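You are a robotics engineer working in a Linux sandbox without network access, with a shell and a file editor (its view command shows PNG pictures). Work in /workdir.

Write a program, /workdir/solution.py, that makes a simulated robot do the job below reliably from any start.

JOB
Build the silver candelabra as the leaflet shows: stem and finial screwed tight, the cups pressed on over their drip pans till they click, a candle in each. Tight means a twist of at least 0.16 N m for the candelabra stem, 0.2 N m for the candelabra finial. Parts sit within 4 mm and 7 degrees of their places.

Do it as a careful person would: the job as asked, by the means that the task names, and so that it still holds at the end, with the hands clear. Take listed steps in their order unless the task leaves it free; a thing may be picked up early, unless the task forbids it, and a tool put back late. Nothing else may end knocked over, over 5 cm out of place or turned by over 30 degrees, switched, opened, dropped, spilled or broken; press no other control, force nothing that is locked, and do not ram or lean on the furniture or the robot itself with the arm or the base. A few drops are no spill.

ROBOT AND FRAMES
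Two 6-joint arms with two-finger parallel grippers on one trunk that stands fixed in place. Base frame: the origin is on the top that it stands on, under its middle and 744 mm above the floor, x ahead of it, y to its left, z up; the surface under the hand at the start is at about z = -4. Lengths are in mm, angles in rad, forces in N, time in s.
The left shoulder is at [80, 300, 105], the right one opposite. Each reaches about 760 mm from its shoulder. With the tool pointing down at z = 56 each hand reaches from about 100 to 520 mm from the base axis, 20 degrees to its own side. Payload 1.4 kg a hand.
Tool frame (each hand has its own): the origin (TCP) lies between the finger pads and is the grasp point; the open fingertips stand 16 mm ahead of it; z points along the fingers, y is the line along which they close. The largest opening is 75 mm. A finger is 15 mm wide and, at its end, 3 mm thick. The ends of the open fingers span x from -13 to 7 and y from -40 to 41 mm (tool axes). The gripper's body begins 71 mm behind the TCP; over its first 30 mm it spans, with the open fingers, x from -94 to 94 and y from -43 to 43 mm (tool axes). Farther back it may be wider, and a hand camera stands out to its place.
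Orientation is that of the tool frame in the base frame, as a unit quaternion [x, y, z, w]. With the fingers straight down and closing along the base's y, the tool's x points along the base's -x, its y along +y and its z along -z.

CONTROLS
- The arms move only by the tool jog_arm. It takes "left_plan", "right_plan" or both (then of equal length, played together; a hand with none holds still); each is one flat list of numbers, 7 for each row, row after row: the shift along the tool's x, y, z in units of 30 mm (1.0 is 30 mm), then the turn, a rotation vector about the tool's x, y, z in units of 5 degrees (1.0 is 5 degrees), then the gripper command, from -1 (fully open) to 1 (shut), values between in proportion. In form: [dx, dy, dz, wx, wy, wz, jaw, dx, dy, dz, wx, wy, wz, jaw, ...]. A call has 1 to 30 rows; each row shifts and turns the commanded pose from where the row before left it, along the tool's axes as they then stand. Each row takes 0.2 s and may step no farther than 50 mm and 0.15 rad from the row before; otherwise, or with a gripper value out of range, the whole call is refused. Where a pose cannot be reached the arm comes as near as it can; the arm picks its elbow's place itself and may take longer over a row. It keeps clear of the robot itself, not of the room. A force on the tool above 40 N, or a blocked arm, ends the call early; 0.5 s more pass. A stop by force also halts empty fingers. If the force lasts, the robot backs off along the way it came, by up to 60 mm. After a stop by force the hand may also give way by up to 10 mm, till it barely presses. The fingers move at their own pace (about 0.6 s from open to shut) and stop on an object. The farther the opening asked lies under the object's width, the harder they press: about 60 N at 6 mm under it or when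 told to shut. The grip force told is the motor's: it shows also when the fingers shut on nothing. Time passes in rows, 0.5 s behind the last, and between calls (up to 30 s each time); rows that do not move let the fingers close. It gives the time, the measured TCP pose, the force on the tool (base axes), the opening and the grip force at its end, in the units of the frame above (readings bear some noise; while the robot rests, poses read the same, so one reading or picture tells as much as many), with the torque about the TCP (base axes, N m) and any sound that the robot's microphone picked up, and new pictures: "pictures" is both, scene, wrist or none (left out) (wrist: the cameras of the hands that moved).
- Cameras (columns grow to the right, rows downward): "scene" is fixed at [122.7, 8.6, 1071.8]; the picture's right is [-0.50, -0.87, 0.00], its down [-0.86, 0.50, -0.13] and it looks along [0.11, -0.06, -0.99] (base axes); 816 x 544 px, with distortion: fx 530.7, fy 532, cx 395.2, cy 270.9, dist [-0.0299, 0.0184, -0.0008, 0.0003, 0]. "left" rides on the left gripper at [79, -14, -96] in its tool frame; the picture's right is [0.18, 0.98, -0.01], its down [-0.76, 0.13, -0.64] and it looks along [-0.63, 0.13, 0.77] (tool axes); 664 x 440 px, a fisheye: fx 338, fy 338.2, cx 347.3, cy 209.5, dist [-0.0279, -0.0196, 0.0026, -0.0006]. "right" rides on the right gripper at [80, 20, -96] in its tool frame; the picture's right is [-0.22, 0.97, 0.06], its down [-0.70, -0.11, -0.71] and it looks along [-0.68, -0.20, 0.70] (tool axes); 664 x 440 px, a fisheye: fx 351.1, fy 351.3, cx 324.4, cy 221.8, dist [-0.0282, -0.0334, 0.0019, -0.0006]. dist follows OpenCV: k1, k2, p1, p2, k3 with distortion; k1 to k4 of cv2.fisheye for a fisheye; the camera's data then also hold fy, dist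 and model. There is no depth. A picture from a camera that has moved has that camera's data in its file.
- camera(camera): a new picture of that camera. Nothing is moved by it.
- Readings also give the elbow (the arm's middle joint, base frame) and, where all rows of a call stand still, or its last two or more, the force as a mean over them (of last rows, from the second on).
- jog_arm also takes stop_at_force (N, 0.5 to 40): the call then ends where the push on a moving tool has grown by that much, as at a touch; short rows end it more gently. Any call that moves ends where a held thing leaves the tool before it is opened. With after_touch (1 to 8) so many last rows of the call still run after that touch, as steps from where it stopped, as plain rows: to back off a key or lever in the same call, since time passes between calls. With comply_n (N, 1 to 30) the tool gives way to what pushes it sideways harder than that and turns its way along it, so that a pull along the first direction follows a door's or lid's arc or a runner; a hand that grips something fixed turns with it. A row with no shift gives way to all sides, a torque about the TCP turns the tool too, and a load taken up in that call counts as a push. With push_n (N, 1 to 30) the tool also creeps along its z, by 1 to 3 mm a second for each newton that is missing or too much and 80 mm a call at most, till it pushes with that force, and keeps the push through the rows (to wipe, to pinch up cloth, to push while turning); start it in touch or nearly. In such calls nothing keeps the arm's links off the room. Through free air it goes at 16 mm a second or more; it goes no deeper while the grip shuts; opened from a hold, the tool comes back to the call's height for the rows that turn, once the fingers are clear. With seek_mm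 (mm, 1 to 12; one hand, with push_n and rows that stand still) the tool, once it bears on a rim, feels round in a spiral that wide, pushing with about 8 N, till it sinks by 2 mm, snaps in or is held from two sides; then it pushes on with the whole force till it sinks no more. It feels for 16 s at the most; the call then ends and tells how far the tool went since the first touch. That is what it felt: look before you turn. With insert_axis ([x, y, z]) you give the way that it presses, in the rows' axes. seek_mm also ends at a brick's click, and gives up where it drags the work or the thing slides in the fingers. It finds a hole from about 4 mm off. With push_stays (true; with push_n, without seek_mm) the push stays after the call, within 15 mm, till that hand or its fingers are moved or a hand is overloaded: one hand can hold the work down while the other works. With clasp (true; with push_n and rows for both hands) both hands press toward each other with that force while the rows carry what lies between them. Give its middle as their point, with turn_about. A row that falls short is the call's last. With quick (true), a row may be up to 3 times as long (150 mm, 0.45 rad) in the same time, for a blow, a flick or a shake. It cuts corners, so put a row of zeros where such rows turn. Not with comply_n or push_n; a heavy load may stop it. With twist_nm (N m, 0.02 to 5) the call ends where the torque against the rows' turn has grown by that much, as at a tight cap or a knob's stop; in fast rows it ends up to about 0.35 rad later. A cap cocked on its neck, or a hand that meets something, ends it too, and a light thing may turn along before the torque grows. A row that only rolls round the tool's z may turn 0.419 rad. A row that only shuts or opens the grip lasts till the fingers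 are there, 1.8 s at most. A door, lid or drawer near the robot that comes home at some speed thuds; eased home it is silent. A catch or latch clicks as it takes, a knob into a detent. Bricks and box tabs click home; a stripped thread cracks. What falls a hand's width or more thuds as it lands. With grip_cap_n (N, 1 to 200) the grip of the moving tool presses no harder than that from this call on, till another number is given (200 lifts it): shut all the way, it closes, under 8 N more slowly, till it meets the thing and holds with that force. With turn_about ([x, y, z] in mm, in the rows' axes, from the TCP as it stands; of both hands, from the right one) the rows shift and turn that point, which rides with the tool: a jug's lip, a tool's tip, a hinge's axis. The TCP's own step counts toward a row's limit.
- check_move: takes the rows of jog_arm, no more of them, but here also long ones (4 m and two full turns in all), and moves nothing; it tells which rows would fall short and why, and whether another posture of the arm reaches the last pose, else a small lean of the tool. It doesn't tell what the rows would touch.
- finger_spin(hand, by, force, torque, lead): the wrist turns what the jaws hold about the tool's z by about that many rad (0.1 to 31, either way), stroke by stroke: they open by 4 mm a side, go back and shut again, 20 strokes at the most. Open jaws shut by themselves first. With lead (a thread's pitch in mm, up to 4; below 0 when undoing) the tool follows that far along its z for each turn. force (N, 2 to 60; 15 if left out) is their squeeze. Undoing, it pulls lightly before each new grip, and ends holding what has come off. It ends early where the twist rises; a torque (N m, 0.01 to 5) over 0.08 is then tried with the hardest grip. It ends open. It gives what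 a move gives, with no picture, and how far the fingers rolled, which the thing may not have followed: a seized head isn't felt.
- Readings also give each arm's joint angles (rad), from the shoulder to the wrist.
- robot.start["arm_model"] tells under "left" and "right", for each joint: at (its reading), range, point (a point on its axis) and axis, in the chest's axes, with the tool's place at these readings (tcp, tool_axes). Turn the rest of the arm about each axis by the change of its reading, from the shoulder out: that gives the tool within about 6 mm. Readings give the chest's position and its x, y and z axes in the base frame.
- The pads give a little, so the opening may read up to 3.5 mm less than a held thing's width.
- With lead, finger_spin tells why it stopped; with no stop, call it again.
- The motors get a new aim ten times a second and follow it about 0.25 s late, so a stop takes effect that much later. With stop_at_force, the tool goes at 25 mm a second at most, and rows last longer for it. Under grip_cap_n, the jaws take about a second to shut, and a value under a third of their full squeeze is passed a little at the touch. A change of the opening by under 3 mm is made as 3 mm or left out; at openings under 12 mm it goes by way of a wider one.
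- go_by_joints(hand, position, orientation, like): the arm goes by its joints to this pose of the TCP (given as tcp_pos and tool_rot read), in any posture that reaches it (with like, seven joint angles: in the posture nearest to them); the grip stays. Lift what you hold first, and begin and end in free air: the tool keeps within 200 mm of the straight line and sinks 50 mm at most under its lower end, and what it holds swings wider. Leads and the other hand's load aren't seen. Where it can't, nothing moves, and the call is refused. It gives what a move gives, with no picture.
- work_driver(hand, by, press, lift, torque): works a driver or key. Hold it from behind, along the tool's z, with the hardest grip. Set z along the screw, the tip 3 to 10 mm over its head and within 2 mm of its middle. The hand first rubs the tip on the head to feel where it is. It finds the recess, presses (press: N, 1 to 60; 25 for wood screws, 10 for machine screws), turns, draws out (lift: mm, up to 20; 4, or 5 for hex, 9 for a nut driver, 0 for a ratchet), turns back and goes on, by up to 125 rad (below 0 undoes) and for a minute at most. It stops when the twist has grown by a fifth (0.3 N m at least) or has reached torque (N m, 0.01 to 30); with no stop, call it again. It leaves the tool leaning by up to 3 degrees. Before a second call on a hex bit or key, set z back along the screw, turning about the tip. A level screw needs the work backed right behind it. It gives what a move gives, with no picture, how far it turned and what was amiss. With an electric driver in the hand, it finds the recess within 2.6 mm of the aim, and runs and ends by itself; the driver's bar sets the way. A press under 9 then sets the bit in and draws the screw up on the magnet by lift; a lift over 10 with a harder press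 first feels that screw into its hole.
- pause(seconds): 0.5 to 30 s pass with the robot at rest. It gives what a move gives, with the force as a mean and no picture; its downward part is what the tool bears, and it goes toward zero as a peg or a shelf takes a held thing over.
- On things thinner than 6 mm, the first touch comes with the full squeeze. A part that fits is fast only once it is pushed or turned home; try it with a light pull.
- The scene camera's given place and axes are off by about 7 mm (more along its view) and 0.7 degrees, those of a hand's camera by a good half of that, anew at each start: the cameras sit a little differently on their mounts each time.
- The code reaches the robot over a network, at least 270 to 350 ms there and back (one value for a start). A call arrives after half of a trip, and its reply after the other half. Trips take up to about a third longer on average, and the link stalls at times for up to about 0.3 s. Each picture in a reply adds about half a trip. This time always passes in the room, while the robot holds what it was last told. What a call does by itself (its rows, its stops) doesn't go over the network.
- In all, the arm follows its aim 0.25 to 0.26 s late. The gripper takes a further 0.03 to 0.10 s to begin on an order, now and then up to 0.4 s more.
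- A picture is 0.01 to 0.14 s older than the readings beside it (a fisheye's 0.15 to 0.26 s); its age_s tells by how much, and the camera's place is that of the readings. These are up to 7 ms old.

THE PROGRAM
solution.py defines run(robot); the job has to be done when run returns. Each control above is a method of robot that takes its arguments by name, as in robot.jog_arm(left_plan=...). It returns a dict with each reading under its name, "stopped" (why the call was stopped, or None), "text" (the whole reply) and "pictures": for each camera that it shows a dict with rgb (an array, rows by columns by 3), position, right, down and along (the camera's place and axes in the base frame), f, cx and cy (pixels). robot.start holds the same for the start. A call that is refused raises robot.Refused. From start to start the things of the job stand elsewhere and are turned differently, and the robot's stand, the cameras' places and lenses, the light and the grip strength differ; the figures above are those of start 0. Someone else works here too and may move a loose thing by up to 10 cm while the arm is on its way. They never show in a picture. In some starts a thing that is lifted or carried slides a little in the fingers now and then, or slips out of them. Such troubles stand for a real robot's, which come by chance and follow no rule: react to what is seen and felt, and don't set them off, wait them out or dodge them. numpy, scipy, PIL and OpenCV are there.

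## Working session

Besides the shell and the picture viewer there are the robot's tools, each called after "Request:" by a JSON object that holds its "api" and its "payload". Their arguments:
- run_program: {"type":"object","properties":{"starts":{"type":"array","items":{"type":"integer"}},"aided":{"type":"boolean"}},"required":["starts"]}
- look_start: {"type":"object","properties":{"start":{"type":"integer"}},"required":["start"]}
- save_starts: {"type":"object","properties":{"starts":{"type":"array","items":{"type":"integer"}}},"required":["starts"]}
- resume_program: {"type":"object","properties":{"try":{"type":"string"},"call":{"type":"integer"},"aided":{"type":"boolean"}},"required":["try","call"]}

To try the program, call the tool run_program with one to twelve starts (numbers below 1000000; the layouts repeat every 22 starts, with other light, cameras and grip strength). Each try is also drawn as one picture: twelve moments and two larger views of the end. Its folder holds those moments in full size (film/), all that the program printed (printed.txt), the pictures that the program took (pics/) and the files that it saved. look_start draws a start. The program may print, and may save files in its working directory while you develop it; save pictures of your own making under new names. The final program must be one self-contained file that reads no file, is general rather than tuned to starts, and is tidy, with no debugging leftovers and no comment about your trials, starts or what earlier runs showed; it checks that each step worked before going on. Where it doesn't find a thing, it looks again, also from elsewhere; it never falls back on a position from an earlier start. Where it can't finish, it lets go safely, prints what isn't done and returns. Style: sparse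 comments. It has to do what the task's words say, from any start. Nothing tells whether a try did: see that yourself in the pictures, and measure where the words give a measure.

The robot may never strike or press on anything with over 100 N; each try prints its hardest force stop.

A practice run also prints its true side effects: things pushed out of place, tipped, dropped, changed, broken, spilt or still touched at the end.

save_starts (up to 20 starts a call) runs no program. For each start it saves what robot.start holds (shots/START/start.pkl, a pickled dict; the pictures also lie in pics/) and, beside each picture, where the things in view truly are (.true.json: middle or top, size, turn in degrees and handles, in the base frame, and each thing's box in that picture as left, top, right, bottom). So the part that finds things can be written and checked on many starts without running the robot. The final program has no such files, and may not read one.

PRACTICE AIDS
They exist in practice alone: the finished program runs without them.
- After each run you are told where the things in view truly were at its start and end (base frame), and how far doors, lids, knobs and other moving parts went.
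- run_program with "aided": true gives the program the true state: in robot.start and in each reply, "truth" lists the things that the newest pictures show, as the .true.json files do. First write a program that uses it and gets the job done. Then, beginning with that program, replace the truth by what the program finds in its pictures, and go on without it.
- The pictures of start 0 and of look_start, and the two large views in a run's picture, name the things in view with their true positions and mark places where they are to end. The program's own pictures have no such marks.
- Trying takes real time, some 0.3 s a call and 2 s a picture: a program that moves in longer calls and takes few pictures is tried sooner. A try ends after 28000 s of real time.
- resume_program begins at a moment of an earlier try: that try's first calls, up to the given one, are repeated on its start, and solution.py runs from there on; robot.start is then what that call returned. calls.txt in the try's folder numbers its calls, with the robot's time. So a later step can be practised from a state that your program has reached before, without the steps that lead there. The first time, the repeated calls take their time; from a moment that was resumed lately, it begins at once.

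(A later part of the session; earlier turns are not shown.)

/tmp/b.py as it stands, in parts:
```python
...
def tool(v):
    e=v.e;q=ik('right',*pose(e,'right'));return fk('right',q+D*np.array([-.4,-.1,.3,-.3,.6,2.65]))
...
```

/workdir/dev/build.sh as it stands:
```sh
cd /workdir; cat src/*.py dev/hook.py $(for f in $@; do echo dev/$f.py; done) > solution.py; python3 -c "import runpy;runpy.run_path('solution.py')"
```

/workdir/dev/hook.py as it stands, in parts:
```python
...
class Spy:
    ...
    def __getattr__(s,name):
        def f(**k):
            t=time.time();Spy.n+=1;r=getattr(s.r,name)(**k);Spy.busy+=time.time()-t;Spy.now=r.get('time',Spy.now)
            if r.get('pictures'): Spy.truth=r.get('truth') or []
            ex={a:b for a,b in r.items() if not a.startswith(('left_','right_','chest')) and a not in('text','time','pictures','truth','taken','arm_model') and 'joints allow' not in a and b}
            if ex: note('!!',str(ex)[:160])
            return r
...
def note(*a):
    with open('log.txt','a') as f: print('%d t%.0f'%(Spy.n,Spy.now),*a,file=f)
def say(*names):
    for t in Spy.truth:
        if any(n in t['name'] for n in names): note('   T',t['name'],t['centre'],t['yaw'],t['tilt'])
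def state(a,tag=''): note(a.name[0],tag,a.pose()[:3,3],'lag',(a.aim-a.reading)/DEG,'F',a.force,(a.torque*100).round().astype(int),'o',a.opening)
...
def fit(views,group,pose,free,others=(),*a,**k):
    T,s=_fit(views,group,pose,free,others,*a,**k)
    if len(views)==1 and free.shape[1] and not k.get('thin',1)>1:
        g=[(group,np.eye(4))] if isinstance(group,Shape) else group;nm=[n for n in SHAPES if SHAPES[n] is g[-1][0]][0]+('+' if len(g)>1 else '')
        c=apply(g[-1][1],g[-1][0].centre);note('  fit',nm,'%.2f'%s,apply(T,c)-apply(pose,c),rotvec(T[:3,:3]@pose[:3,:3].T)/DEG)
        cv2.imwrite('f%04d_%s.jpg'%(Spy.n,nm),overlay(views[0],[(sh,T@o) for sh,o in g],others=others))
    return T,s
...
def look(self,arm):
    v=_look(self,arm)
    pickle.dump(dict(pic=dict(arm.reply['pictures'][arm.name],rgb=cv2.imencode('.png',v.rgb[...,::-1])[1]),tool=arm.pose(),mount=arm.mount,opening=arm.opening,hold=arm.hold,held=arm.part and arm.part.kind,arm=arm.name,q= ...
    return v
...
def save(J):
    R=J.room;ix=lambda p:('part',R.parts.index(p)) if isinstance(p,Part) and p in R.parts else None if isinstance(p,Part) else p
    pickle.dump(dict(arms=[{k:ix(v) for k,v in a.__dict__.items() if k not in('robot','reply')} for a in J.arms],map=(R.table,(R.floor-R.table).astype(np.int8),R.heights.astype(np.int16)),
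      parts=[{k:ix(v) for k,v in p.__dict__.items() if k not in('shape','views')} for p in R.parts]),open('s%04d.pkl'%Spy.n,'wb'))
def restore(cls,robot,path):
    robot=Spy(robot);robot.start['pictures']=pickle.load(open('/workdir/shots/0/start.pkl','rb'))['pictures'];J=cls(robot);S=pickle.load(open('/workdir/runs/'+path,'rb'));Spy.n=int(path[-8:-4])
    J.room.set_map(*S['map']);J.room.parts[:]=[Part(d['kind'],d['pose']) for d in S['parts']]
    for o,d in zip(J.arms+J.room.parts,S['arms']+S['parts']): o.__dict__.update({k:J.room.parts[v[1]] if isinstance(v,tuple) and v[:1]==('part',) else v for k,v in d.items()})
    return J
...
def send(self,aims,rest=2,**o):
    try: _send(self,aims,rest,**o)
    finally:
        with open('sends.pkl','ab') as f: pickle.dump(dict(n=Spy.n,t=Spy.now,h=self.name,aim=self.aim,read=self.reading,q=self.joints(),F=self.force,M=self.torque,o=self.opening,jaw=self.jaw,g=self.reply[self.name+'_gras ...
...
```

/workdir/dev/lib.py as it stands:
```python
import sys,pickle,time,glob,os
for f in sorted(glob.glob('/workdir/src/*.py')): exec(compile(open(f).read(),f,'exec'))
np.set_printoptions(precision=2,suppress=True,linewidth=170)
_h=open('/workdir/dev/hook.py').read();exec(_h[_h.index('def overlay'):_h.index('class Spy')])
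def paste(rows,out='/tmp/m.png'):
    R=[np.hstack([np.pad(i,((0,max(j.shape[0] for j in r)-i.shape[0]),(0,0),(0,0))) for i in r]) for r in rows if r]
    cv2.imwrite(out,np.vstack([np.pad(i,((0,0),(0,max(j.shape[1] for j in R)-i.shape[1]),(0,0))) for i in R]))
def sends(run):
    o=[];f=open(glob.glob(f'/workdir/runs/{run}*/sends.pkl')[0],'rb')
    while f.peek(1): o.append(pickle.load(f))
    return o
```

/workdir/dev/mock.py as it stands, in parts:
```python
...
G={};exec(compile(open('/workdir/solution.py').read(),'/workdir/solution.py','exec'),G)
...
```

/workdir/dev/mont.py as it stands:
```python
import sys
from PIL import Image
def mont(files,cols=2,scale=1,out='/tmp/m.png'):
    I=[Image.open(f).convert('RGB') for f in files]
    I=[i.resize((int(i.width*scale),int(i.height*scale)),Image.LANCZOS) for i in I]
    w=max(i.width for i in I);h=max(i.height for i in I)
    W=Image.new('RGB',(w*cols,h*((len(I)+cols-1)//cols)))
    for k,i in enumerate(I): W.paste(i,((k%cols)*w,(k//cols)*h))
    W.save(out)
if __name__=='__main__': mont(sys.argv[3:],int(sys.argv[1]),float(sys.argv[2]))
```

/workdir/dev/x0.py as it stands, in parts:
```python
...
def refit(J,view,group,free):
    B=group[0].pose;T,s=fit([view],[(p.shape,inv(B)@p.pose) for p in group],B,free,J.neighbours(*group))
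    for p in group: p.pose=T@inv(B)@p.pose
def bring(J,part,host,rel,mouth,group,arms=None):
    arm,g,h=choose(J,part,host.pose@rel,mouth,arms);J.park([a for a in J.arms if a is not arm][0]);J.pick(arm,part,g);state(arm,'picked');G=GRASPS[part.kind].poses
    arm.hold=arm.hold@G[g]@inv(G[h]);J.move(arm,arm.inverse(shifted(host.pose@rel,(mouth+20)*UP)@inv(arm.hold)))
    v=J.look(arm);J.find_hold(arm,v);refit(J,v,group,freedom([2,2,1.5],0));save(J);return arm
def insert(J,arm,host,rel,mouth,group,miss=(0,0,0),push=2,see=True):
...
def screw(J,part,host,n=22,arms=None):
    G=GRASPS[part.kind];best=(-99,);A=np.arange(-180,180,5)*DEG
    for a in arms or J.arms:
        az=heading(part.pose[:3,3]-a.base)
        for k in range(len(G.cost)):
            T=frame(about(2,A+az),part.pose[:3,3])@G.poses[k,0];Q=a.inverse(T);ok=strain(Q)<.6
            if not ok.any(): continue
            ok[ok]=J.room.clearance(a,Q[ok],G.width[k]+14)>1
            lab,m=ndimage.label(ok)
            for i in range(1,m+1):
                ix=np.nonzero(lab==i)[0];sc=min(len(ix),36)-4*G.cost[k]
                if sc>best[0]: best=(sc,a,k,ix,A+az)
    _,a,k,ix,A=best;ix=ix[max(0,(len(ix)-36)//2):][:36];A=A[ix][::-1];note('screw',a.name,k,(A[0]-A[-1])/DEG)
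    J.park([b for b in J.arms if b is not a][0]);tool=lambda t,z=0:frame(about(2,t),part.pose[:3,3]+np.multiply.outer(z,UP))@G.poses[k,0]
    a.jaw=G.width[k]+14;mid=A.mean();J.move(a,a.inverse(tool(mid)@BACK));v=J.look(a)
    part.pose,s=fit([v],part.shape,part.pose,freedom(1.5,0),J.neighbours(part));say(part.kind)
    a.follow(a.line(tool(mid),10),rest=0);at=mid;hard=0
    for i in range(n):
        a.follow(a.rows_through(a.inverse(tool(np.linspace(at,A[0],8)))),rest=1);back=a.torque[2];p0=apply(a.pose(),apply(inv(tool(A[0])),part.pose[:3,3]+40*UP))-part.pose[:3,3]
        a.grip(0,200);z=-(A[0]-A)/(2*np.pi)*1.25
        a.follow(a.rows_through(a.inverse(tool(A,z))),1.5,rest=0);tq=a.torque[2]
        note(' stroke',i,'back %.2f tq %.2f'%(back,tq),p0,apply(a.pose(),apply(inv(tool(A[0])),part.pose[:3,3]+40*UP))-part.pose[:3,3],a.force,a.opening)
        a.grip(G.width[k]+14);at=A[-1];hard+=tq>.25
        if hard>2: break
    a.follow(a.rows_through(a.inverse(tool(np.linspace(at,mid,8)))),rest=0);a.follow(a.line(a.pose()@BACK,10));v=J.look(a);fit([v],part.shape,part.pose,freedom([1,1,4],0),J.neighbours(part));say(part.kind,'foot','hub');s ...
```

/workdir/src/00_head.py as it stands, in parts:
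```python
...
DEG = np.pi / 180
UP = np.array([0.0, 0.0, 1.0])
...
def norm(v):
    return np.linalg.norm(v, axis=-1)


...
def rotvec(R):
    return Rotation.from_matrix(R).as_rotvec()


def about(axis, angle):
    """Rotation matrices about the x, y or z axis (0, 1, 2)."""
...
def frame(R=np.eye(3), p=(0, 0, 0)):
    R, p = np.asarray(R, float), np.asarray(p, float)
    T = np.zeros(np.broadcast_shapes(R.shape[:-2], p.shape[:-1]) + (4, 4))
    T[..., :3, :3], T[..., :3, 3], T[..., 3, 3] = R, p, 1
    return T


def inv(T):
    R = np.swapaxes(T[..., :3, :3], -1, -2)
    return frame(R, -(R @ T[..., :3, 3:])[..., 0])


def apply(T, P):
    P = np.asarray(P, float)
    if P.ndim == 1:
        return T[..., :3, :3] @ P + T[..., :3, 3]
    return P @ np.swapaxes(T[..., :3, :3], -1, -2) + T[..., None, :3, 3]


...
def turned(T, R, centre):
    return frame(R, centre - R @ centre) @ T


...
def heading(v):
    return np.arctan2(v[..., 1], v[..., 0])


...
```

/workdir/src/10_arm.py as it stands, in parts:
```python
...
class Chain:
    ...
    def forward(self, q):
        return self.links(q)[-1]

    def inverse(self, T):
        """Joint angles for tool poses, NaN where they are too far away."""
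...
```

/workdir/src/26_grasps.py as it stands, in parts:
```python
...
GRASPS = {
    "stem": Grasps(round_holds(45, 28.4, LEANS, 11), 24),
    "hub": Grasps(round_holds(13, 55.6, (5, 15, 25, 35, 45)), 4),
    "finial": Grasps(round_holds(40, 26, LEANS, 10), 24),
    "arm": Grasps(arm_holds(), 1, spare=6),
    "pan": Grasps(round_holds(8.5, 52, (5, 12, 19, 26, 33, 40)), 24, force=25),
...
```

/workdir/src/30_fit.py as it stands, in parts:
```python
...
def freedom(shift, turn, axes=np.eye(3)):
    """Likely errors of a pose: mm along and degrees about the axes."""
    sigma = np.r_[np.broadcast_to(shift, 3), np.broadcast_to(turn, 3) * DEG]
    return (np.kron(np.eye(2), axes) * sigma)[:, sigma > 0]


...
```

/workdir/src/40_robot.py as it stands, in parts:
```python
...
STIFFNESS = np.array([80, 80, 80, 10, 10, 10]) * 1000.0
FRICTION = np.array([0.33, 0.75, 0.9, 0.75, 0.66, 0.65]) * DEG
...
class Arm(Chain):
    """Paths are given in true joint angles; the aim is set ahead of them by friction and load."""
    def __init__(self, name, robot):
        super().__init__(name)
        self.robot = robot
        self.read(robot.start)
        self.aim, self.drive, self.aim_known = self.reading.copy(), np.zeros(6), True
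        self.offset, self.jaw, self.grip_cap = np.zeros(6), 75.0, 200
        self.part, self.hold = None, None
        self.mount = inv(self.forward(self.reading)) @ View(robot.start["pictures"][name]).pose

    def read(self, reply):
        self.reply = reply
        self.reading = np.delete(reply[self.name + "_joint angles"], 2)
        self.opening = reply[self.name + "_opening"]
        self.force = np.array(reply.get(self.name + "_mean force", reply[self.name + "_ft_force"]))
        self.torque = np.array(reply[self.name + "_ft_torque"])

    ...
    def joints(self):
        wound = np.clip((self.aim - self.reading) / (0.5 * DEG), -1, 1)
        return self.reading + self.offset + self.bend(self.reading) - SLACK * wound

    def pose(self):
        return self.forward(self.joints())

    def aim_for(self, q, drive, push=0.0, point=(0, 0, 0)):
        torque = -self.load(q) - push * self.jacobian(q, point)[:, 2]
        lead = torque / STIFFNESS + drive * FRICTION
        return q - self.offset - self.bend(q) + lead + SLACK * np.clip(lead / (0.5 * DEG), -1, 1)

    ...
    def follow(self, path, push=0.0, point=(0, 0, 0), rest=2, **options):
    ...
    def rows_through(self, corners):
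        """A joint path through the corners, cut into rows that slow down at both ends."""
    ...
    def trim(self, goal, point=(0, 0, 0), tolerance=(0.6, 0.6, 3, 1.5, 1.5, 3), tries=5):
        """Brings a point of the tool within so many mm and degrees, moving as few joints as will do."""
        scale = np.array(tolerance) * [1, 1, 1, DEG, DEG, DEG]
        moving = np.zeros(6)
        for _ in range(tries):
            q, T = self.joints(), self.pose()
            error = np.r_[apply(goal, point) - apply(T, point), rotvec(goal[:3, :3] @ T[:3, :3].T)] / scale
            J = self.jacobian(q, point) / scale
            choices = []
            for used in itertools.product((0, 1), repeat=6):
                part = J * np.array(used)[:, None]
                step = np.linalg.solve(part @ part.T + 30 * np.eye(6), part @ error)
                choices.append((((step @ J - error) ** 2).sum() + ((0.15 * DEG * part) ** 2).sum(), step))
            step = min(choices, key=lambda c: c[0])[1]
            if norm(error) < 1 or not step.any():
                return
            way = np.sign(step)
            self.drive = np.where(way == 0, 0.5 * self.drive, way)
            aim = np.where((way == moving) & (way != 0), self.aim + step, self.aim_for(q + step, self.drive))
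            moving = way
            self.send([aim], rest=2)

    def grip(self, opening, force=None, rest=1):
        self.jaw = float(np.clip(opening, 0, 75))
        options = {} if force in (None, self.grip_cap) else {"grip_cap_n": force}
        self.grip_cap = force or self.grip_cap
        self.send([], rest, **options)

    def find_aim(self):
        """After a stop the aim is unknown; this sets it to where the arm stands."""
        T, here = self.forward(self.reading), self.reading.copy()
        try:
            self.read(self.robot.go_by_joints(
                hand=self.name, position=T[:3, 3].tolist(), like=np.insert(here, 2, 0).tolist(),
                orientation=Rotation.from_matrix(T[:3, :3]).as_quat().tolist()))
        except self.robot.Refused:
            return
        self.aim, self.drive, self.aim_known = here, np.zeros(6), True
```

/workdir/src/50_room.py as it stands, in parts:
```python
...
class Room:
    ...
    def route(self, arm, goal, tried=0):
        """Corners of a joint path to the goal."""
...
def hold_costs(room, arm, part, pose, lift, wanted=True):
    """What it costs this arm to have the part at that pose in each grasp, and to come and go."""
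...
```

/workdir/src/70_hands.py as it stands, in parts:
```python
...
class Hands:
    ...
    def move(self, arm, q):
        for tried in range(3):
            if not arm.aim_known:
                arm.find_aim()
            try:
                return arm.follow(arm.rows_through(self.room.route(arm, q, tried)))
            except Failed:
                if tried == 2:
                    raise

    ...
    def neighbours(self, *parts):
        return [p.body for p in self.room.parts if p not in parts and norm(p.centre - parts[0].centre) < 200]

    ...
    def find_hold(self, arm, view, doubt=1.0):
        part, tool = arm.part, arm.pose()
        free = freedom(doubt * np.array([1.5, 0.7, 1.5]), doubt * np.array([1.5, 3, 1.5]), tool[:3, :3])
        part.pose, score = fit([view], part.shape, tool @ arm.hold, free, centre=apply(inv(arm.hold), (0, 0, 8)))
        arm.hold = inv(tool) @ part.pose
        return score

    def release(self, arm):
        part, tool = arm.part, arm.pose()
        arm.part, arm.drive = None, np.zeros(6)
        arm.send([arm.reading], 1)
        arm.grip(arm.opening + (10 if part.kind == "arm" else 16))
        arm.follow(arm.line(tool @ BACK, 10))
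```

```bash
cd /workdir && export OMP_NUM_THREADS=1 && python3 - <<'EOF' | cut -c1-170
exec(open('dev/lib.py').read())
np.set_printoptions(precision=1)
S=sends('016');c=Chain('left')
for b in S:
    if b['n'] in [*range(156,166),*range(204,208),*range(240,244)]:
        A,B=c.forward(b['aim']),c.forward(b['read']);print(b['n'],(b['aim']-b['read'])/DEG,b['aim']/DEG,(A-B)[:3,3],rotvec(A[:3,:3]@B[:3,:3].T)/DEG)
EOF
```

```text
156 [ 0.3 -1.6  1.2 -1.5  1.5 -0.2] [40.1  0.1 98.6 28.4 88.2 -1.7] [0.6 2.6 7.2] [-0.4 -2.2  0.8]
157 [ 0.3 -1.6  1.2 -1.5  1.5 -0.2] [40.1  0.1 98.6 28.4 88.2 -1.7] [0.6 2.6 7.2] [-0.4 -2.2  0.8]
158 [ 0.6  0.3 -1.  -2.   2.7  0.6] [40.7  9.2 95.5 22.1 89.6 -0.1] [ 9.1 -4.9 10.4] [-0.9 -2.8  1.9]
159 [ 0.6  1.8 -2.6  2.3  2.4  2.2] [ 54.   40.1  45.1  81.1 141.3  70.6] [ 1.5 -1.1  0.8] [ 1.  -1.7  1.4]
160 [ 0.6  1.8 -2.6  2.1  2.4  2.2] [ 54.   40.1  45.1  81.1 141.3  70.6] [ 1.9 -1.3  1. ] [ 0.9 -1.8  1.4]
161 [-0.4 -0.8  1.  -1.  -0.   0.1] [ 26.7  41.1  44.7  82.2  37.7 -72.9] [2.4 2.4 1.9] [-0.4 -0.6  0.5]
162 [-0.5 -0.5  0.8 -1.6  0.1  0.5] [ 26.7  41.1  44.7  82.2  37.7 -72.9] [5.5 2.1 1. ] [-0.4 -0.8  0.8]
163 [ 0.6  2.3 -3.1  2.8  2.7  2.5] [ 54.   40.1  45.1  81.1 141.3  70.6] [ 1.9 -0.5 -0.4] [ 1.4 -1.7  1.6]
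164 [ 0.6  1.7 -2.2  1.6  2.4  1.7] [ 54.   40.1  45.1  81.1 141.3  70.6] [ 2.3 -1.7  0.3] [ 1.1 -1.8  1. ]
165 [-0.4 -0.7  1.  -1.2  0.1  0.5] [ 26.7  41.1  44.7  82.2  37.7 -72.9] [3.2 2.2 1.2] [-0.2 -0.5  0.7]
204 [ 0.1  3.5 -4.7  2.   2.4  1.1] [ 54.   40.1  45.1  81.1 141.3  70.6] [ 8.8 -3.6 -1.6] [ 1.2 -1.8  1.2]
205 [-0.5  2.4 -4.1  1.5  0.2 -0.4] [ 26.7  41.1  44.7  82.2  37.7 -72.9] [ 9.6  0.6 -0.6] [ 0.1 -0.5  0.3]
206 [-0.6  2.7 -4.3  0.8  0.4  0.2] [ 26.7  41.1  44.7  82.2  37.7 -72.9] [12.6 -0.3 -1.3] [-0.  -0.7  0.8]
207 [ 0.   4.  -5.7  2.7  2.4  1.3] [ 54.   40.1  45.1  81.1 141.3  70.6] [ 9.6 -3.8 -0.9] [ 1.2 -1.8  1.4]
240 [-0.5  5.2 -7.4  2.3  2.3  0. ] [ 54.   40.1  45.1  81.1 141.3  70.6] [15.9 -5.9 -1.9] [ 1.3 -1.7  1.1]
241 [-0.6  5.1 -8.2  3.1  0.2 -0.3] [ 26.7  41.1  44.7  82.2  37.7 -72.9] [16.5 -2.5 -1.9] [ 0.1 -0.3  0.5]
242 [-0.7  5.1 -8.3  2.3  0.4  0.4] [ 26.7  41.1  44.7  82.2  37.7 -72.9] [19.7 -2.9 -1.6] [ 0.  -0.6  1. ]
243 [-0.6  5.2 -7.3  2.5  2.2  0.6] [ 54.   40.1  45.1  81.1 141.3  70.6] [15.8 -4.8 -2.6] [ 1.2 -1.6  1.5]
```

```bash
cd /workdir && export OMP_NUM_THREADS=1
python3 - <<'EOF'
import re
p='src/40_robot.py';s=open(p).read()
s=s.replace("""        self.aim, self.drive, self.aim_known = self.reading.copy(), np.zeros(6), True
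        self.offset""","""        self.aim, self.drive, self.bias, self.aim_known = self.reading.copy(), np.zeros(6), np.zeros(6), True
        self.offset""")
s=s.replace("lead = torque / STIFFNESS + drive * FRICTION","lead = torque / STIFFNESS + drive * FRICTION + self.bias")
s=s.replace("""        moving = np.zeros(6)
""","")
s=s.replace("""            way = np.sign(step)
            self.drive = np.where(way == 0, 0.5 * self.drive, way)
            aim = np.where((way == moving) & (way != 0), self.aim + step, self.aim_for(q + step, self.drive))
            moving = way
            self.send([aim], rest=2)
""","""            self.drive = np.where(step == 0, 0.5 * self.drive, np.sign(step))
            self.send([self.aim_for(q + step, self.drive)], rest=2)
            self.bias = np.clip(self.bias + 0.6 * (step != 0) * (q + step - self.joints()), -0.8 * DEG, 0.8 * DEG)
""")
s=s[:s.index("    def find_aim")]+'''    def settle(self):
        """Rows are relative and their sum drifts; this tells the arm its aim outright."""
        T = self.forward(self.aim)
        try:
            self.read(self.robot.go_by_joints(
                hand=self.name, position=T[:3, 3].tolist(), like=np.insert(self.aim, 2, 0).tolist(),
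                orientation=Rotation.from_matrix(T[:3, :3]).as_quat().tolist()))
            self.bias, self.aim_known = np.zeros(6), True
        except self.robot.Refused:
            self.send([], 2)
'''
open(p,'w').write(s)
p='src/70_hands.py';s=open(p).read()
s=s.replace("arm.find_aim()","arm.settle()").replace("""                return arm.follow(arm.rows_through(self.room.route(arm, q, tried)))
""","""                arm.follow(arm.rows_through(self.room.route(arm, q, tried)), rest=0)
                return arm.settle()
""")
open(p,'w').write(s)
p='dev/hook.py';s=open(p).read()
s=s.replace("t=time.time();Spy.n+=1;r=getattr(s.r,name)(**k);Spy.busy","t=time.time();Spy.n+=1\n            try: r=getattr(s.r,name)(**k)\n            except s.Refused as e: note('!! refused',name,str(e)[:140]);raise\n            Spy.busy")
s+='''_settle=Arm.settle
def settle(self):
    a=self.reading;_settle(self);d=(self.reading-a)/DEG
    if np.abs(d).max()>.6: note('settle moved',d,'lag',(self.aim-self.reading)/DEG)
Arm.settle=settle
'''
open(p,'w').write(s)
p='dev/x0.py';s=open(p).read()
s=s.replace("np.linspace(at,A[0],8)))),rest=1);back","np.linspace(at,A[0],8)))),rest=0);a.settle();back").replace("if hard>2: break","if hard>2 or a.reply['time']>600: break")
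s=s.replace("        a.grip(0,200);z=","        a.grip(0,200)\n        if a.opening<5: break\n        z=")
open(p,'w').write(s)
EOF
cat > dev/x2.py <<'EOF'
def run(robot):
    J=restore(Hands,robot,'016_start0/s0134.pkl');foot,stem,hub,fin=J.room.parts[:4];L,R=J.arms
    g=[foot,stem,hub];rel=frame(p=27*UP);arm=L;arm.settle();v=J.look(arm);J.find_hold(arm,v);refit(J,v,g,freedom([2,2,1.5],0))
    insert(J,arm,hub,rel,7.5,g);fin.pose=arm.pose()@arm.hold;J.release(arm);v=J.look(arm);say('hub','finial');fin.pose=hub.pose@rel;save(J)
    screw(J,fin,hub)
EOF
sh dev/build.sh x0 x2 && python3 dev/mock.py 016_start0/s0134.pkl 2>&1 | tail -3
```

```text
mock ok
```

Request:
{"api": "resume_program", "payload": {"try": "016_start0", "call": 134, "aided": true}}

```text
start 0: the program ran to its end; ended at 609 s after 102 calls; force stops 0; side effects: none; picture: runs/018_start0/film.png
truly, at the start (base frame, mm): candelabra foot middle [420.0, -33.0, 19.0], turned -105.0 degrees; candelabra hub middle [129.0, -17.0, 7.0], turned -159.0 degrees; candelabra arm middle [308.0, 127.0, 9.0], turned 5.0 degrees; drip pan middle [222.0, -205.0, 17.0], turned 53.0 degrees; red candle middle [224.0, -328.0, 51.0], turned 178.0 degrees; candelabra arm middle [220.0, 199.0, 11.0], turned -106.0 degrees; drip pan middle [302.0, -203.0, 17.0], turned 6.0 degrees; red candle middle [307.0, -355.0, 51.0], turned -177.0 degrees; candelabra arm middle [297.0, 265.0, 15.0], turned -109.0 degrees; drip pan middle [382.0, -200.0, 17.0], turned -7.0 degrees; red candle middle [387.0, -352.0, 51.0], turned 108.0 degrees; candelabra arm middle [617.0, 263.0, 5.0], turned -153.0 degrees; drip pan middle [462.0, -197.0, 17.0], turned 87.0 degrees; red candle middle [467.0,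 -349.0, 51.0], turned -44.0 degrees; candelabra stem middle [441.0, 84.0, 11.0], turned -153.0 degrees; candelabra finial middle [156.0, 282.0, 9.0], turned 59.0 degrees
truly, at the end (base frame, mm): candelabra foot middle [420.0, -18.0, 19.0], turned -105.0 degrees; candelabra hub middle [420.0, -18.0, 126.0], turned 81.0 degrees; candelabra arm middle [308.0, 127.0, 9.0], turned 5.0 degrees; drip pan middle [222.0, -205.0, 17.0], turned 53.0 degrees; red candle middle [224.0, -328.0, 51.0], turned 178.0 degrees; candelabra arm middle [217.0, 199.0, 9.0], turned -108.0 degrees; drip pan middle [302.0, -203.0, 17.0], turned 6.0 degrees; red candle middle [307.0, -355.0, 51.0], turned -177.0 degrees; candelabra arm middle [299.0, 266.0, 16.0], turned -111.0 degrees; drip pan middle [382.0, -200.0, 17.0], turned -7.0 degrees; red candle middle [387.0, -352.0, 51.0], turned 108.0 degrees; candelabra arm middle [617.0, 263.0, 5.0], turned -153.0 degrees; drip pan middle [462.0, -197.0, 17.0], turned 87.0 degrees; red candle middle [467.0, -349.0, 51.0], turned -44.0 degrees; candelabra stem middle [420.0, -18.0, 89.0], turned 66.0 degrees; candelabra finial middle [420.0, -18.0, 172.0], turned 6.0 degrees
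```

```bash
cd /workdir && cut -c1-150 runs/018_start0/log.txt | head -70
```

```text
135 t348 settle moved [ 0.  -0.1  0.1 -0.4  1.2  0.1] lag [ 0.5  0.2 -0.9 -1.6  1.6  0.6]
136 t349   fit finial 0.45 [ 0.3 -0.  -0.1] [0.2 0.8 0.8]
136 t349   fit hub+ 0.32 [0.1 0.5 0.5] [0. 0. 0.]
139 t355 trim 2 [ 0.1 -0.5 -0.2]
140 t356   fit finial 0.43 [ 0.  -0.1 -0. ] [ 0.2 -0.3  0.6]
140 t356   fit hub+ 0.37 [ 1.  -0.3 -0. ] [0. 0. 0.]
140 t356    T candelabra hub [420.0, -19.0, 126.0] 81.0 0
140 t356    T candelabra finial [419.0, -19.0, 189.0] 147.0 2
145 t363 trim 5 [-0.   0.3 -0.5]
146 t365    shoulder [-1.1  0.2  9.6] tilt [-0.3 -0.8 -0.5] F [-0.8  2.1 -1.1]
147 t367    r0.0 [-1.6  2.2  6.1] tilt [-0.1 -0.2  0.2] F [-0.7  0.5 -0.8]
148 t368    r0.0 [-1.   1.9  5.6] tilt [-0.5 -0.   0.4] F [ 1.5 -1.6  2.5]
149 t372    r2.0 [-0.5  0.8  2.4] tilt [-0.4  0.4  0.4] F [ 2.5 -2.2  1.8]
150 t374    r0.0 [-1.   0.3  1.1] tilt [-0.5  0.3  0.2] F [ 1.7 -2.7  4.1]
154 t380    T candelabra hub [420.0, -19.0, 126.0] 81.0 0
154 t380    T candelabra finial [420.0, -19.0, 178.0] 147.0 0
154 t380 screw left 6 130.0
157 t384   fit finial 0.39 [-0.8  1.6  2.3] [0. 0. 0.]
157 t384    T candelabra finial [420.0, -19.0, 178.0] 147.0 0
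160 t391 settle moved [ 0.1  0.4 -0.7  1.3  0.3  1. ] lag [ 0.4  1.4 -1.5  0.9  0.9  0.5]
162 t398  stroke 0 back -0.02 tq 0.09 [-0.8  1.  41.7] [ 1.1 -1.3 40.5] [-3.2  0.1  0.1] 25.5
165 t406 settle moved [ 0.   0.1 -0.1  1.1  0.2  0.9] lag [ 0.3  1.4 -1.6  0.8  0.9  0.4]
167 t412  stroke 1 back -0.04 tq 0.04 [-1.6  1.1 40.8] [ 2.1  0.2 40.1] [-3.4 -0.5 -0.5] 25.5
170 t420 settle moved [ 0.   0.7 -1.4  1.3  0.2  0.7] lag [ 0.4  1.5 -1.6  1.2  1.   0.7]
172 t427  stroke 2 back -0.03 tq 0.08 [-0.6  0.6 42.2] [ 1.6  0.2 40.8] [-2.4 -0.7  0.8] 25.5
175 t435 settle moved [ 0.   0.4 -0.6  0.8  0.2  0.5] lag [ 0.4  1.1 -0.9  0.6  0.8  0.5]
177 t441  stroke 3 back -0.04 tq 0.10 [-0.4  1.  42.2] [ 1.5 -0.4 41. ] [-3.2 -0.8  0.1] 25.5
180 t449 settle moved [ 0.   0.1 -0.1  0.9  0.2  0.8] lag [ 0.4  1.8 -2.   1.2  1.   0.6]
182 t456  stroke 4 back -0.04 tq 0.03 [-1.3  1.6 42.2] [ 1.4 -0.4 41.4] [-3.6 -0.1  0.2] 25.5
185 t464 settle moved [ 0.1  0.2 -0.5  0.8  0.   0.6] lag [ 0.4  1.5 -1.6  0.9  1.   0.6]
187 t471  stroke 5 back -0.03 tq 0.06 [-1.2  1.3 41.9] [ 1.7 -0.5 41.1] [-3.4  0.6  0.7] 25.5
190 t478 settle moved [0.  0.  0.  0.9 0.2 0.6] lag [ 0.3  1.8 -2.   1.3  1.   0.9]
192 t485  stroke 6 back -0.08 tq 0.09 [-1.6  1.  42.3] [ 1.6  0.3 40.5] [-3.7  0.6  0.7] 25.5
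195 t493 settle moved [ 0.   0.2 -0.2  0.7  0.2  0.7] lag [ 0.4  1.4 -1.5  0.9  0.9  0.3]
197 t500  stroke 7 back -0.03 tq 0.08 [-0.7  0.9 41.7] [ 1.4 -0.5 40.8] [-3.6 -0.5  0.1] 25.5
200 t507 settle moved [ 0.   0.3 -0.4  0.9  0.2  0.7] lag [ 0.4  1.9 -2.4  1.6  0.9  0.7]
202 t514  stroke 8 back -0.02 tq 0.06 [-1.   1.4 41.5] [ 1.4 -0.7 41.1] [-3.5  0.2 -0.2] 25.5
205 t522 settle moved [ 0.   0.1 -0.1  1.   0.2  0.9] lag [ 0.5  1.4 -1.5  0.9  1.   0.6]
207 t529  stroke 9 back -0.07 tq 0.08 [-0.1  2.  41.6] [ 1.5 -0.7 41. ] [-3.3 -0.9  0.1] 25.5
210 t536 settle moved [ 0.   0.  -0.2  1.   0.2  0.9] lag [ 0.4  1.8 -2.2  1.3  1.   0.5]
212 t543  stroke 10 back -0.03 tq 0.07 [-1.2  1.4 41.7] [ 1.3 -0.5 40.3] [-2.9 -0.3 -0.8] 25.5
215 t551 settle moved [ 0.   0.5 -0.8  1.1  0.2  0.9] lag [ 0.4  1.4 -1.4  0.9  0.9  0.5]
217 t558  stroke 11 back -0.03 tq 0.05 [-0.6  0.8 42.3] [ 1.9 -0.2 40.4] [-4.2 -0.3  0.3] 25.5
220 t565 settle moved [ 0.   0.2 -0.3  1.2  0.3  1. ] lag [ 0.4  1.1 -0.9  0.5  0.9  0.4]
222 t572  stroke 12 back -0.05 tq 0.07 [-0.7  0.8 42. ] [ 1.8 -0.1 41.7] [-3.4  0.6  0.5] 25.2
225 t580 settle moved [ 0.   0.5 -0.8  1.2  0.3  0.9] lag [ 0.3  1.6 -2.   1.3  0.8  0.5]
227 t586  stroke 13 back -0.03 tq 0.07 [-1.1  0.8 41.2] [ 1.5  0.  40.2] [-3.5  0.7  0.8] 25.2
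230 t594 settle moved [ 0.   0.7 -1.2  1.6  0.4  1.2] lag [ 0.5  1.3 -1.2  0.7  0.9  0.4]
232 t601  stroke 14 back -0.01 tq 0.06 [-0.1  2.1 42.2] [ 1.3 -0.5 41.1] [-2.9  1.  -0.4] 25.2
236 t609   fit finial 0.35 [-0.4 -0.3 -6.3] [0. 0. 0.]
236 t609    T candelabra foot [420.0, -18.0, 19.0] -105.0 0
236 t609    T candelabra hub [420.0, -18.0, 126.0] 81.0 0
236 t609    T candelabra finial [420.0, -18.0, 172.0] 6.0 0
```

```bash
cd /workdir && export OMP_NUM_THREADS=1 && sed -i "s/ or a.reply\['time'\]>600//" dev/x0.py && sed -i 's/>.6: note(.settle moved/>1.8: note('"'"'settle moved/' dev/hook.py && cat > dev/xd.py <<'EOF'
def run(robot):
    J=restore(Hands,robot,'018_start0/s0236.pkl');foot,stem,hub,fin=J.room.parts[:4];L,R=J.arms
    fin.pose=hub.pose@frame(p=22*UP)
    arms=[p for p in J.room.parts if p.kind=='arm'];G=GRASPS['arm']
    S=[hub.pose@frame(about(2,k*np.pi/2))@frame(p=(20.5,0,22)) for k in range(4)];print([round(heading(s[:3,0])/DEG) for s in S])
    t=time.time()
    for a in J.arms:
        B=[hold_costs(J.room,a,arms[0],s,38)[:,0] for s in S];print(a.name,'place',[(np.isfinite(b).sum().item(),b.min().round(1).item()) for b in B])
        for p in arms:
            A=hold_costs(J.room,a,p,p.pose,40)[:,0];print('  ',p.centre,'up az %d'%(heading(p.pose[:3,2])/DEG),np.isfinite(A).sum(),A.min().round(1),np.array([(A+b+G.cost).min() for b in B]))
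    print(time.time()-t)
EOF
sh dev/build.sh x0 xd && python3 dev/mock.py 018_start0/s0236.pkl 2>&1 | tail -14 | cut -c1-170
```

```text
[-10, 80, 170, -100]
left place [(57, 0.2), (215, 0.0), (142, 0.0), (154, 0.0)]
   [224.9 197.5  11.4] up az 164 162 0.1 [3.5 3.3 inf inf]
   [312.5 125.4   9.1] up az -85 183 0.1 [1.2 0.2 inf inf]
right place [(104, 0.0), (124, 0.0), (201, 0.0), (167, 0.0)]
   [224.9 197.5  11.4] up az 164 47 0.1 [inf inf 1.9 inf]
   [312.5 125.4   9.1] up az -85 86 0.1 [inf 0.8 3.6 inf]
0.5042364597320557
mock ok
```

```bash
cd /workdir && export OMP_NUM_THREADS=1 && cat > dev/x2.py <<'EOF'
def run(robot):
    J=restore(Hands,robot,'018_start0/s0236.pkl');P=J.room.parts;foot,stem,hub,fin=P[:4];L,R=J.arms
    fin.pose=hub.pose@frame(p=22*UP);screw(J,fin,hub,6);screw(J,stem,foot,3)
    g=[foot,stem,fin,hub];rel=frame(about(2,np.pi/2))@frame(p=(20.5,0,22));b=[p for p in P if p.kind=='arm'][1]
    arm=bring(J,b,hub,rel,18.5,g);insert(J,arm,hub,rel,18.5,g);b.pose=arm.pose()@arm.hold;J.release(arm);v=J.look(arm);say('hub','arm')
    b.pose=hub.pose@rel;refit(J,v,[b],freedom(1,2));save(J)
    g+=[b];rel=frame(p=(75,0,25));p=[p for p in P if p.kind=='pan'][0]
    arm=bring(J,p,b,rel,16.5,g);insert(J,arm,b,rel,16.5,g);p.pose=arm.pose()@arm.hold;J.release(arm);v=J.look(arm);say('pan','arm')
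    p.pose=b.pose@rel;refit(J,v,[p],freedom(1,2));save(J)
EOF
sh dev/build.sh x0 x2 && python3 dev/mock.py 018_start0/s0236.pkl 2>&1 | tail -3;grep "pick \|screw" /tmp/mock/log.txt | cut -c1-170 | head
```

```text
mock ok
236 t0 screw left 6 130.0
273 t87 screw right 7 24.999999999999996
298 t128 arm left pick 0.1 both 0.2 141 [ 0.1  0.6 -0.8  1.  -0.2 -0. ]
298 t128 arm right pick 0.1 both 0.8 158 [ 0.4 -0.6  0.7  0.9  0.1 -0.4]
331 t186 pan left pick 0.0 both 0.3 6 [-0.8  0.4 -0.4  0.4 -0.2 -0.9]
331 t186 pan right pick 0.0 both 0.5 10 [-0.6 -0.4 -0.6  0.5  0.4 -0.8]
```

Request:
{"api": "resume_program", "payload": {"try": "018_start0", "call": 236, "aided": true}}

```text
start 0: the program crashed; ended at 652 s after 18 calls; force stops 0; side effects: candelabra finial is still touched; picture: runs/019_start0/film.png
truly, at the start (base frame, mm): candelabra foot middle [420.0, -33.0, 19.0], turned -105.0 degrees; candelabra hub middle [129.0, -17.0, 7.0], turned -159.0 degrees; candelabra arm middle [308.0, 127.0, 9.0], turned 5.0 degrees; drip pan middle [222.0, -205.0, 17.0], turned 53.0 degrees; red candle middle [224.0, -328.0, 51.0], turned 178.0 degrees; candelabra arm middle [220.0, 199.0, 11.0], turned -106.0 degrees; drip pan middle [302.0, -203.0, 17.0], turned 6.0 degrees; red candle middle [307.0, -355.0, 51.0], turned -177.0 degrees; candelabra arm middle [297.0, 265.0, 15.0], turned -109.0 degrees; drip pan middle [382.0, -200.0, 17.0], turned -7.0 degrees; red candle middle [387.0, -352.0, 51.0], turned 108.0 degrees; candelabra arm middle [617.0, 263.0, 5.0], turned -153.0 degrees; drip pan middle [462.0, -197.0, 17.0], turned 87.0 degrees; red candle middle [467.0, -349.0, 51.0], turned -44.0 degrees; candelabra stem middle [441.0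, 84.0, 11.0], turned -153.0 degrees; candelabra finial middle [156.0, 282.0, 9.0], turned 59.0 degrees
truly, at the end (base frame, mm): candelabra foot middle [429.0, -13.0, 19.0], turned -119.0 degrees; candelabra hub middle [429.0, -12.0, 126.0], turned 66.0 degrees; candelabra arm middle [308.0, 127.0, 9.0], turned 5.0 degrees; drip pan middle [222.0, -205.0, 17.0], turned 53.0 degrees; red candle middle [224.0, -328.0, 51.0], turned 178.0 degrees; candelabra arm middle [217.0, 199.0, 9.0], turned -108.0 degrees; drip pan middle [302.0, -203.0, 17.0], turned 6.0 degrees; red candle middle [307.0, -355.0, 51.0], turned -177.0 degrees; candelabra arm middle [299.0, 266.0, 16.0], turned -111.0 degrees; drip pan middle [382.0, -200.0, 17.0], turned -7.0 degrees; red candle middle [387.0, -352.0, 51.0], turned 108.0 degrees; candelabra arm middle [617.0, 263.0, 5.0], turned -153.0 degrees; drip pan middle [462.0, -197.0, 17.0], turned 87.0 degrees; red candle middle [467.0, -349.0, 51.0], turned -44.0 degrees; candelabra stem middle [429.0, -13.0, 89.0], turned 51.0 degrees; candelabra finial middle [429.0, -13.0, 171.0], turned 119.0 degrees
Traceback (most recent call last):
  File "solution.py", line 1078, in run
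    fin.pose=hub.pose@frame(p=22*UP);screw(J,fin,hub,6);screw(J,stem,foot,3)
                                     ~~~~~^^^^^^^^^^^^^
  File "solution.py", line 1071, in screw
    a.follow(a.rows_through(a.inverse(tool(A,z))),1.5,rest=0);tq=a.torque[2]
    ~~~~~~~~^^^^^^^^^^^^^^^^^^^^^^^^^^^^^^^^^^^^^^^^^^^^^^^^^
  File "solution.py", line 666, in follow
    self.send(aims, rest, **options)
    ~~~~~~~~~^^^^^^^^^^^^^^^^^^^^^^^
  File "solution.py", line 987, in send
    try: _send(self,aims,rest,**o)
         ~~~~~^^^^^^^^^^^^^^^^^^^^
  File "solution.py", line 657, in send
    raise Failed(f"the {self.name} arm stopped: {trouble}")
<run_path>.Failed: the left arm stopped: stopped in row 5 (left hand): the held thing left the tool; the commanded pose is now the measured one
```

```bash
cd /workdir && cut -c1-130 runs/019_start0/log.txt | head -90; python3 dev/mont.py 6 0.8 runs/019_start0/f0*.jpg
```

```text
236 t0 screw left 6 130.0
239 t613   fit finial 0.36 [-0.9  1.4  0.2] [0. 0. 0.]
239 t613    T candelabra finial [420.0, -18.0, 172.0] 6.0 0
244 t627  stroke 0 back -0.03 tq 0.10 [-0.8  1.  41.7] [ 2.1  0.5 40.1] [-2.9  0.  -0.2] 25.5
249 t641  stroke 1 back 0.01 tq 0.52 [-2.4  0.7 41.4] [ 9.3  4.9 40.2] [-3.6  0.3  0. ] 25.5
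254 t652 !! {'stopped': 'stopped in row 5 (left hand): the held thing left the tool; the commanded pose is now the measured one', 
```

View /tmp/m.png

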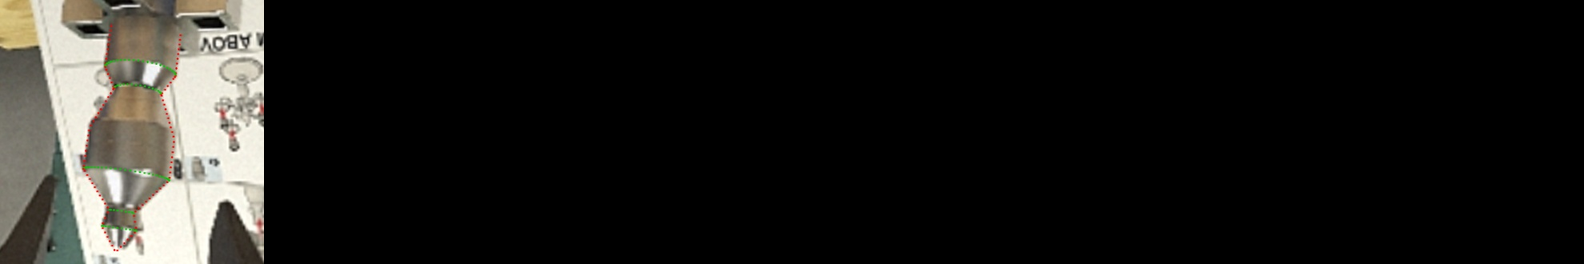

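```bash
cd /workdir && export OMP_NUM_THREADS=1
python3 - <<'EOF'
p='dev/x0.py';s=open(p).read()
s=s.replace("        a.follow(a.rows_through(a.inverse(tool(A,z))),1.5,rest=0);tq=a.torque[2]\n","""        try: a.follow(a.rows_through(a.inverse(tool(A,z))),1.5,rest=0,twist_nm=.25)
        except Failed:
            state(a,'stop');c=apply(a.pose(),apply(inv(G.poses[k,0]),40*UP));T=a.pose()
            for d in (3,6):
                a.follow([a.inverse(turned(T,about(2,-t*DEG),c)) for t in (d-2,d-1,d)]);state(a,'more')
            a.drive*=0;a.send([a.reading]);a.grip(G.width[k]+20);a.settle();at=A[np.argmin(norm(a.inverse(tool(A))-a.joints()))];break
        tq=a.torque[2]
""").replace("v=J.look(a);fit([v],part.shape,part.pose,freedom([1,1,4],0),J.neighbours(part))","v=J.look(a);refit(J,v,J.room.parts[:4],freedom([5,5,.5],[0,0,10]))")
open(p,'w').write(s)
EOF
sed -i 's/;screw(J,stem,foot,3)//' dev/x2.py; sh dev/build.sh x0 x2 && python3 dev/mock.py 018_start0/s0236.pkl 2>&1 | tail -3
```

```text
mock ok
```

Request:
{"api": "resume_program", "payload": {"try": "018_start0", "call": 236, "aided": true}}

```text
start 0: the program ran to its end; ended at 762 s after 78 calls; force stops 0; side effects: none; picture: runs/020_start0/film.png
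truly, at the start (base frame, mm): candelabra foot middle [420.0, -33.0, 19.0], turned -105.0 degrees; candelabra hub middle [129.0, -17.0, 7.0], turned -159.0 degrees; candelabra arm middle [308.0, 127.0, 9.0], turned 5.0 degrees; drip pan middle [222.0, -205.0, 17.0], turned 53.0 degrees; red candle middle [224.0, -328.0, 51.0], turned 178.0 degrees; candelabra arm middle [220.0, 199.0, 11.0], turned -106.0 degrees; drip pan middle [302.0, -203.0, 17.0], turned 6.0 degrees; red candle middle [307.0, -355.0, 51.0], turned -177.0 degrees; candelabra arm middle [297.0, 265.0, 15.0], turned -109.0 degrees; drip pan middle [382.0, -200.0, 17.0], turned -7.0 degrees; red candle middle [387.0, -352.0, 51.0], turned 108.0 degrees; candelabra arm middle [617.0, 263.0, 5.0], turned -153.0 degrees; drip pan middle [462.0, -197.0, 17.0], turned 87.0 degrees; red candle middle [467.0, -349.0, 51.0], turned -44.0 degrees; candelabra stem middle [441.0, 84.0, 11.0], turned -153.0 degrees; candelabra finial middle [156.0, 282.0, 9.0], turned 59.0 degrees
truly, at the end (base frame, mm): candelabra foot middle [420.0, -18.0, 19.0], turned -105.0 degrees; candelabra hub middle [420.0, -18.0, 126.0], turned 79.0 degrees; candelabra arm middle [353.0, -257.0, 13.0], turned 106.0 degrees; drip pan middle [222.0, -205.0, 17.0], turned 53.0 degrees; red candle middle [224.0, -328.0, 51.0], turned 178.0 degrees; candelabra arm middle [217.0, 199.0, 9.0], turned -108.0 degrees; drip pan middle [435.0, 85.0, 1.0], turned -43.0 degrees; red candle middle [307.0, -355.0, 51.0], turned -177.0 degrees; candelabra arm middle [299.0, 266.0, 16.0], turned -111.0 degrees; drip pan middle [381.0, -212.0, 20.0], turned -30.0 degrees; red candle middle [387.0, -352.0, 51.0], turned 108.0 degrees; candelabra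 arm middle [617.0, 263.0, 5.0], turned -153.0 degrees; drip pan middle [462.0, -197.0, 17.0], turned 87.0 degrees; red candle middle [467.0, -349.0, 51.0], turned -44.0 degrees; candelabra stem middle [420.0, -18.0, 89.0], turned 64.0 degrees; candelabra finial middle [420.0, -18.0, 171.0], turned 136.0 degrees
```

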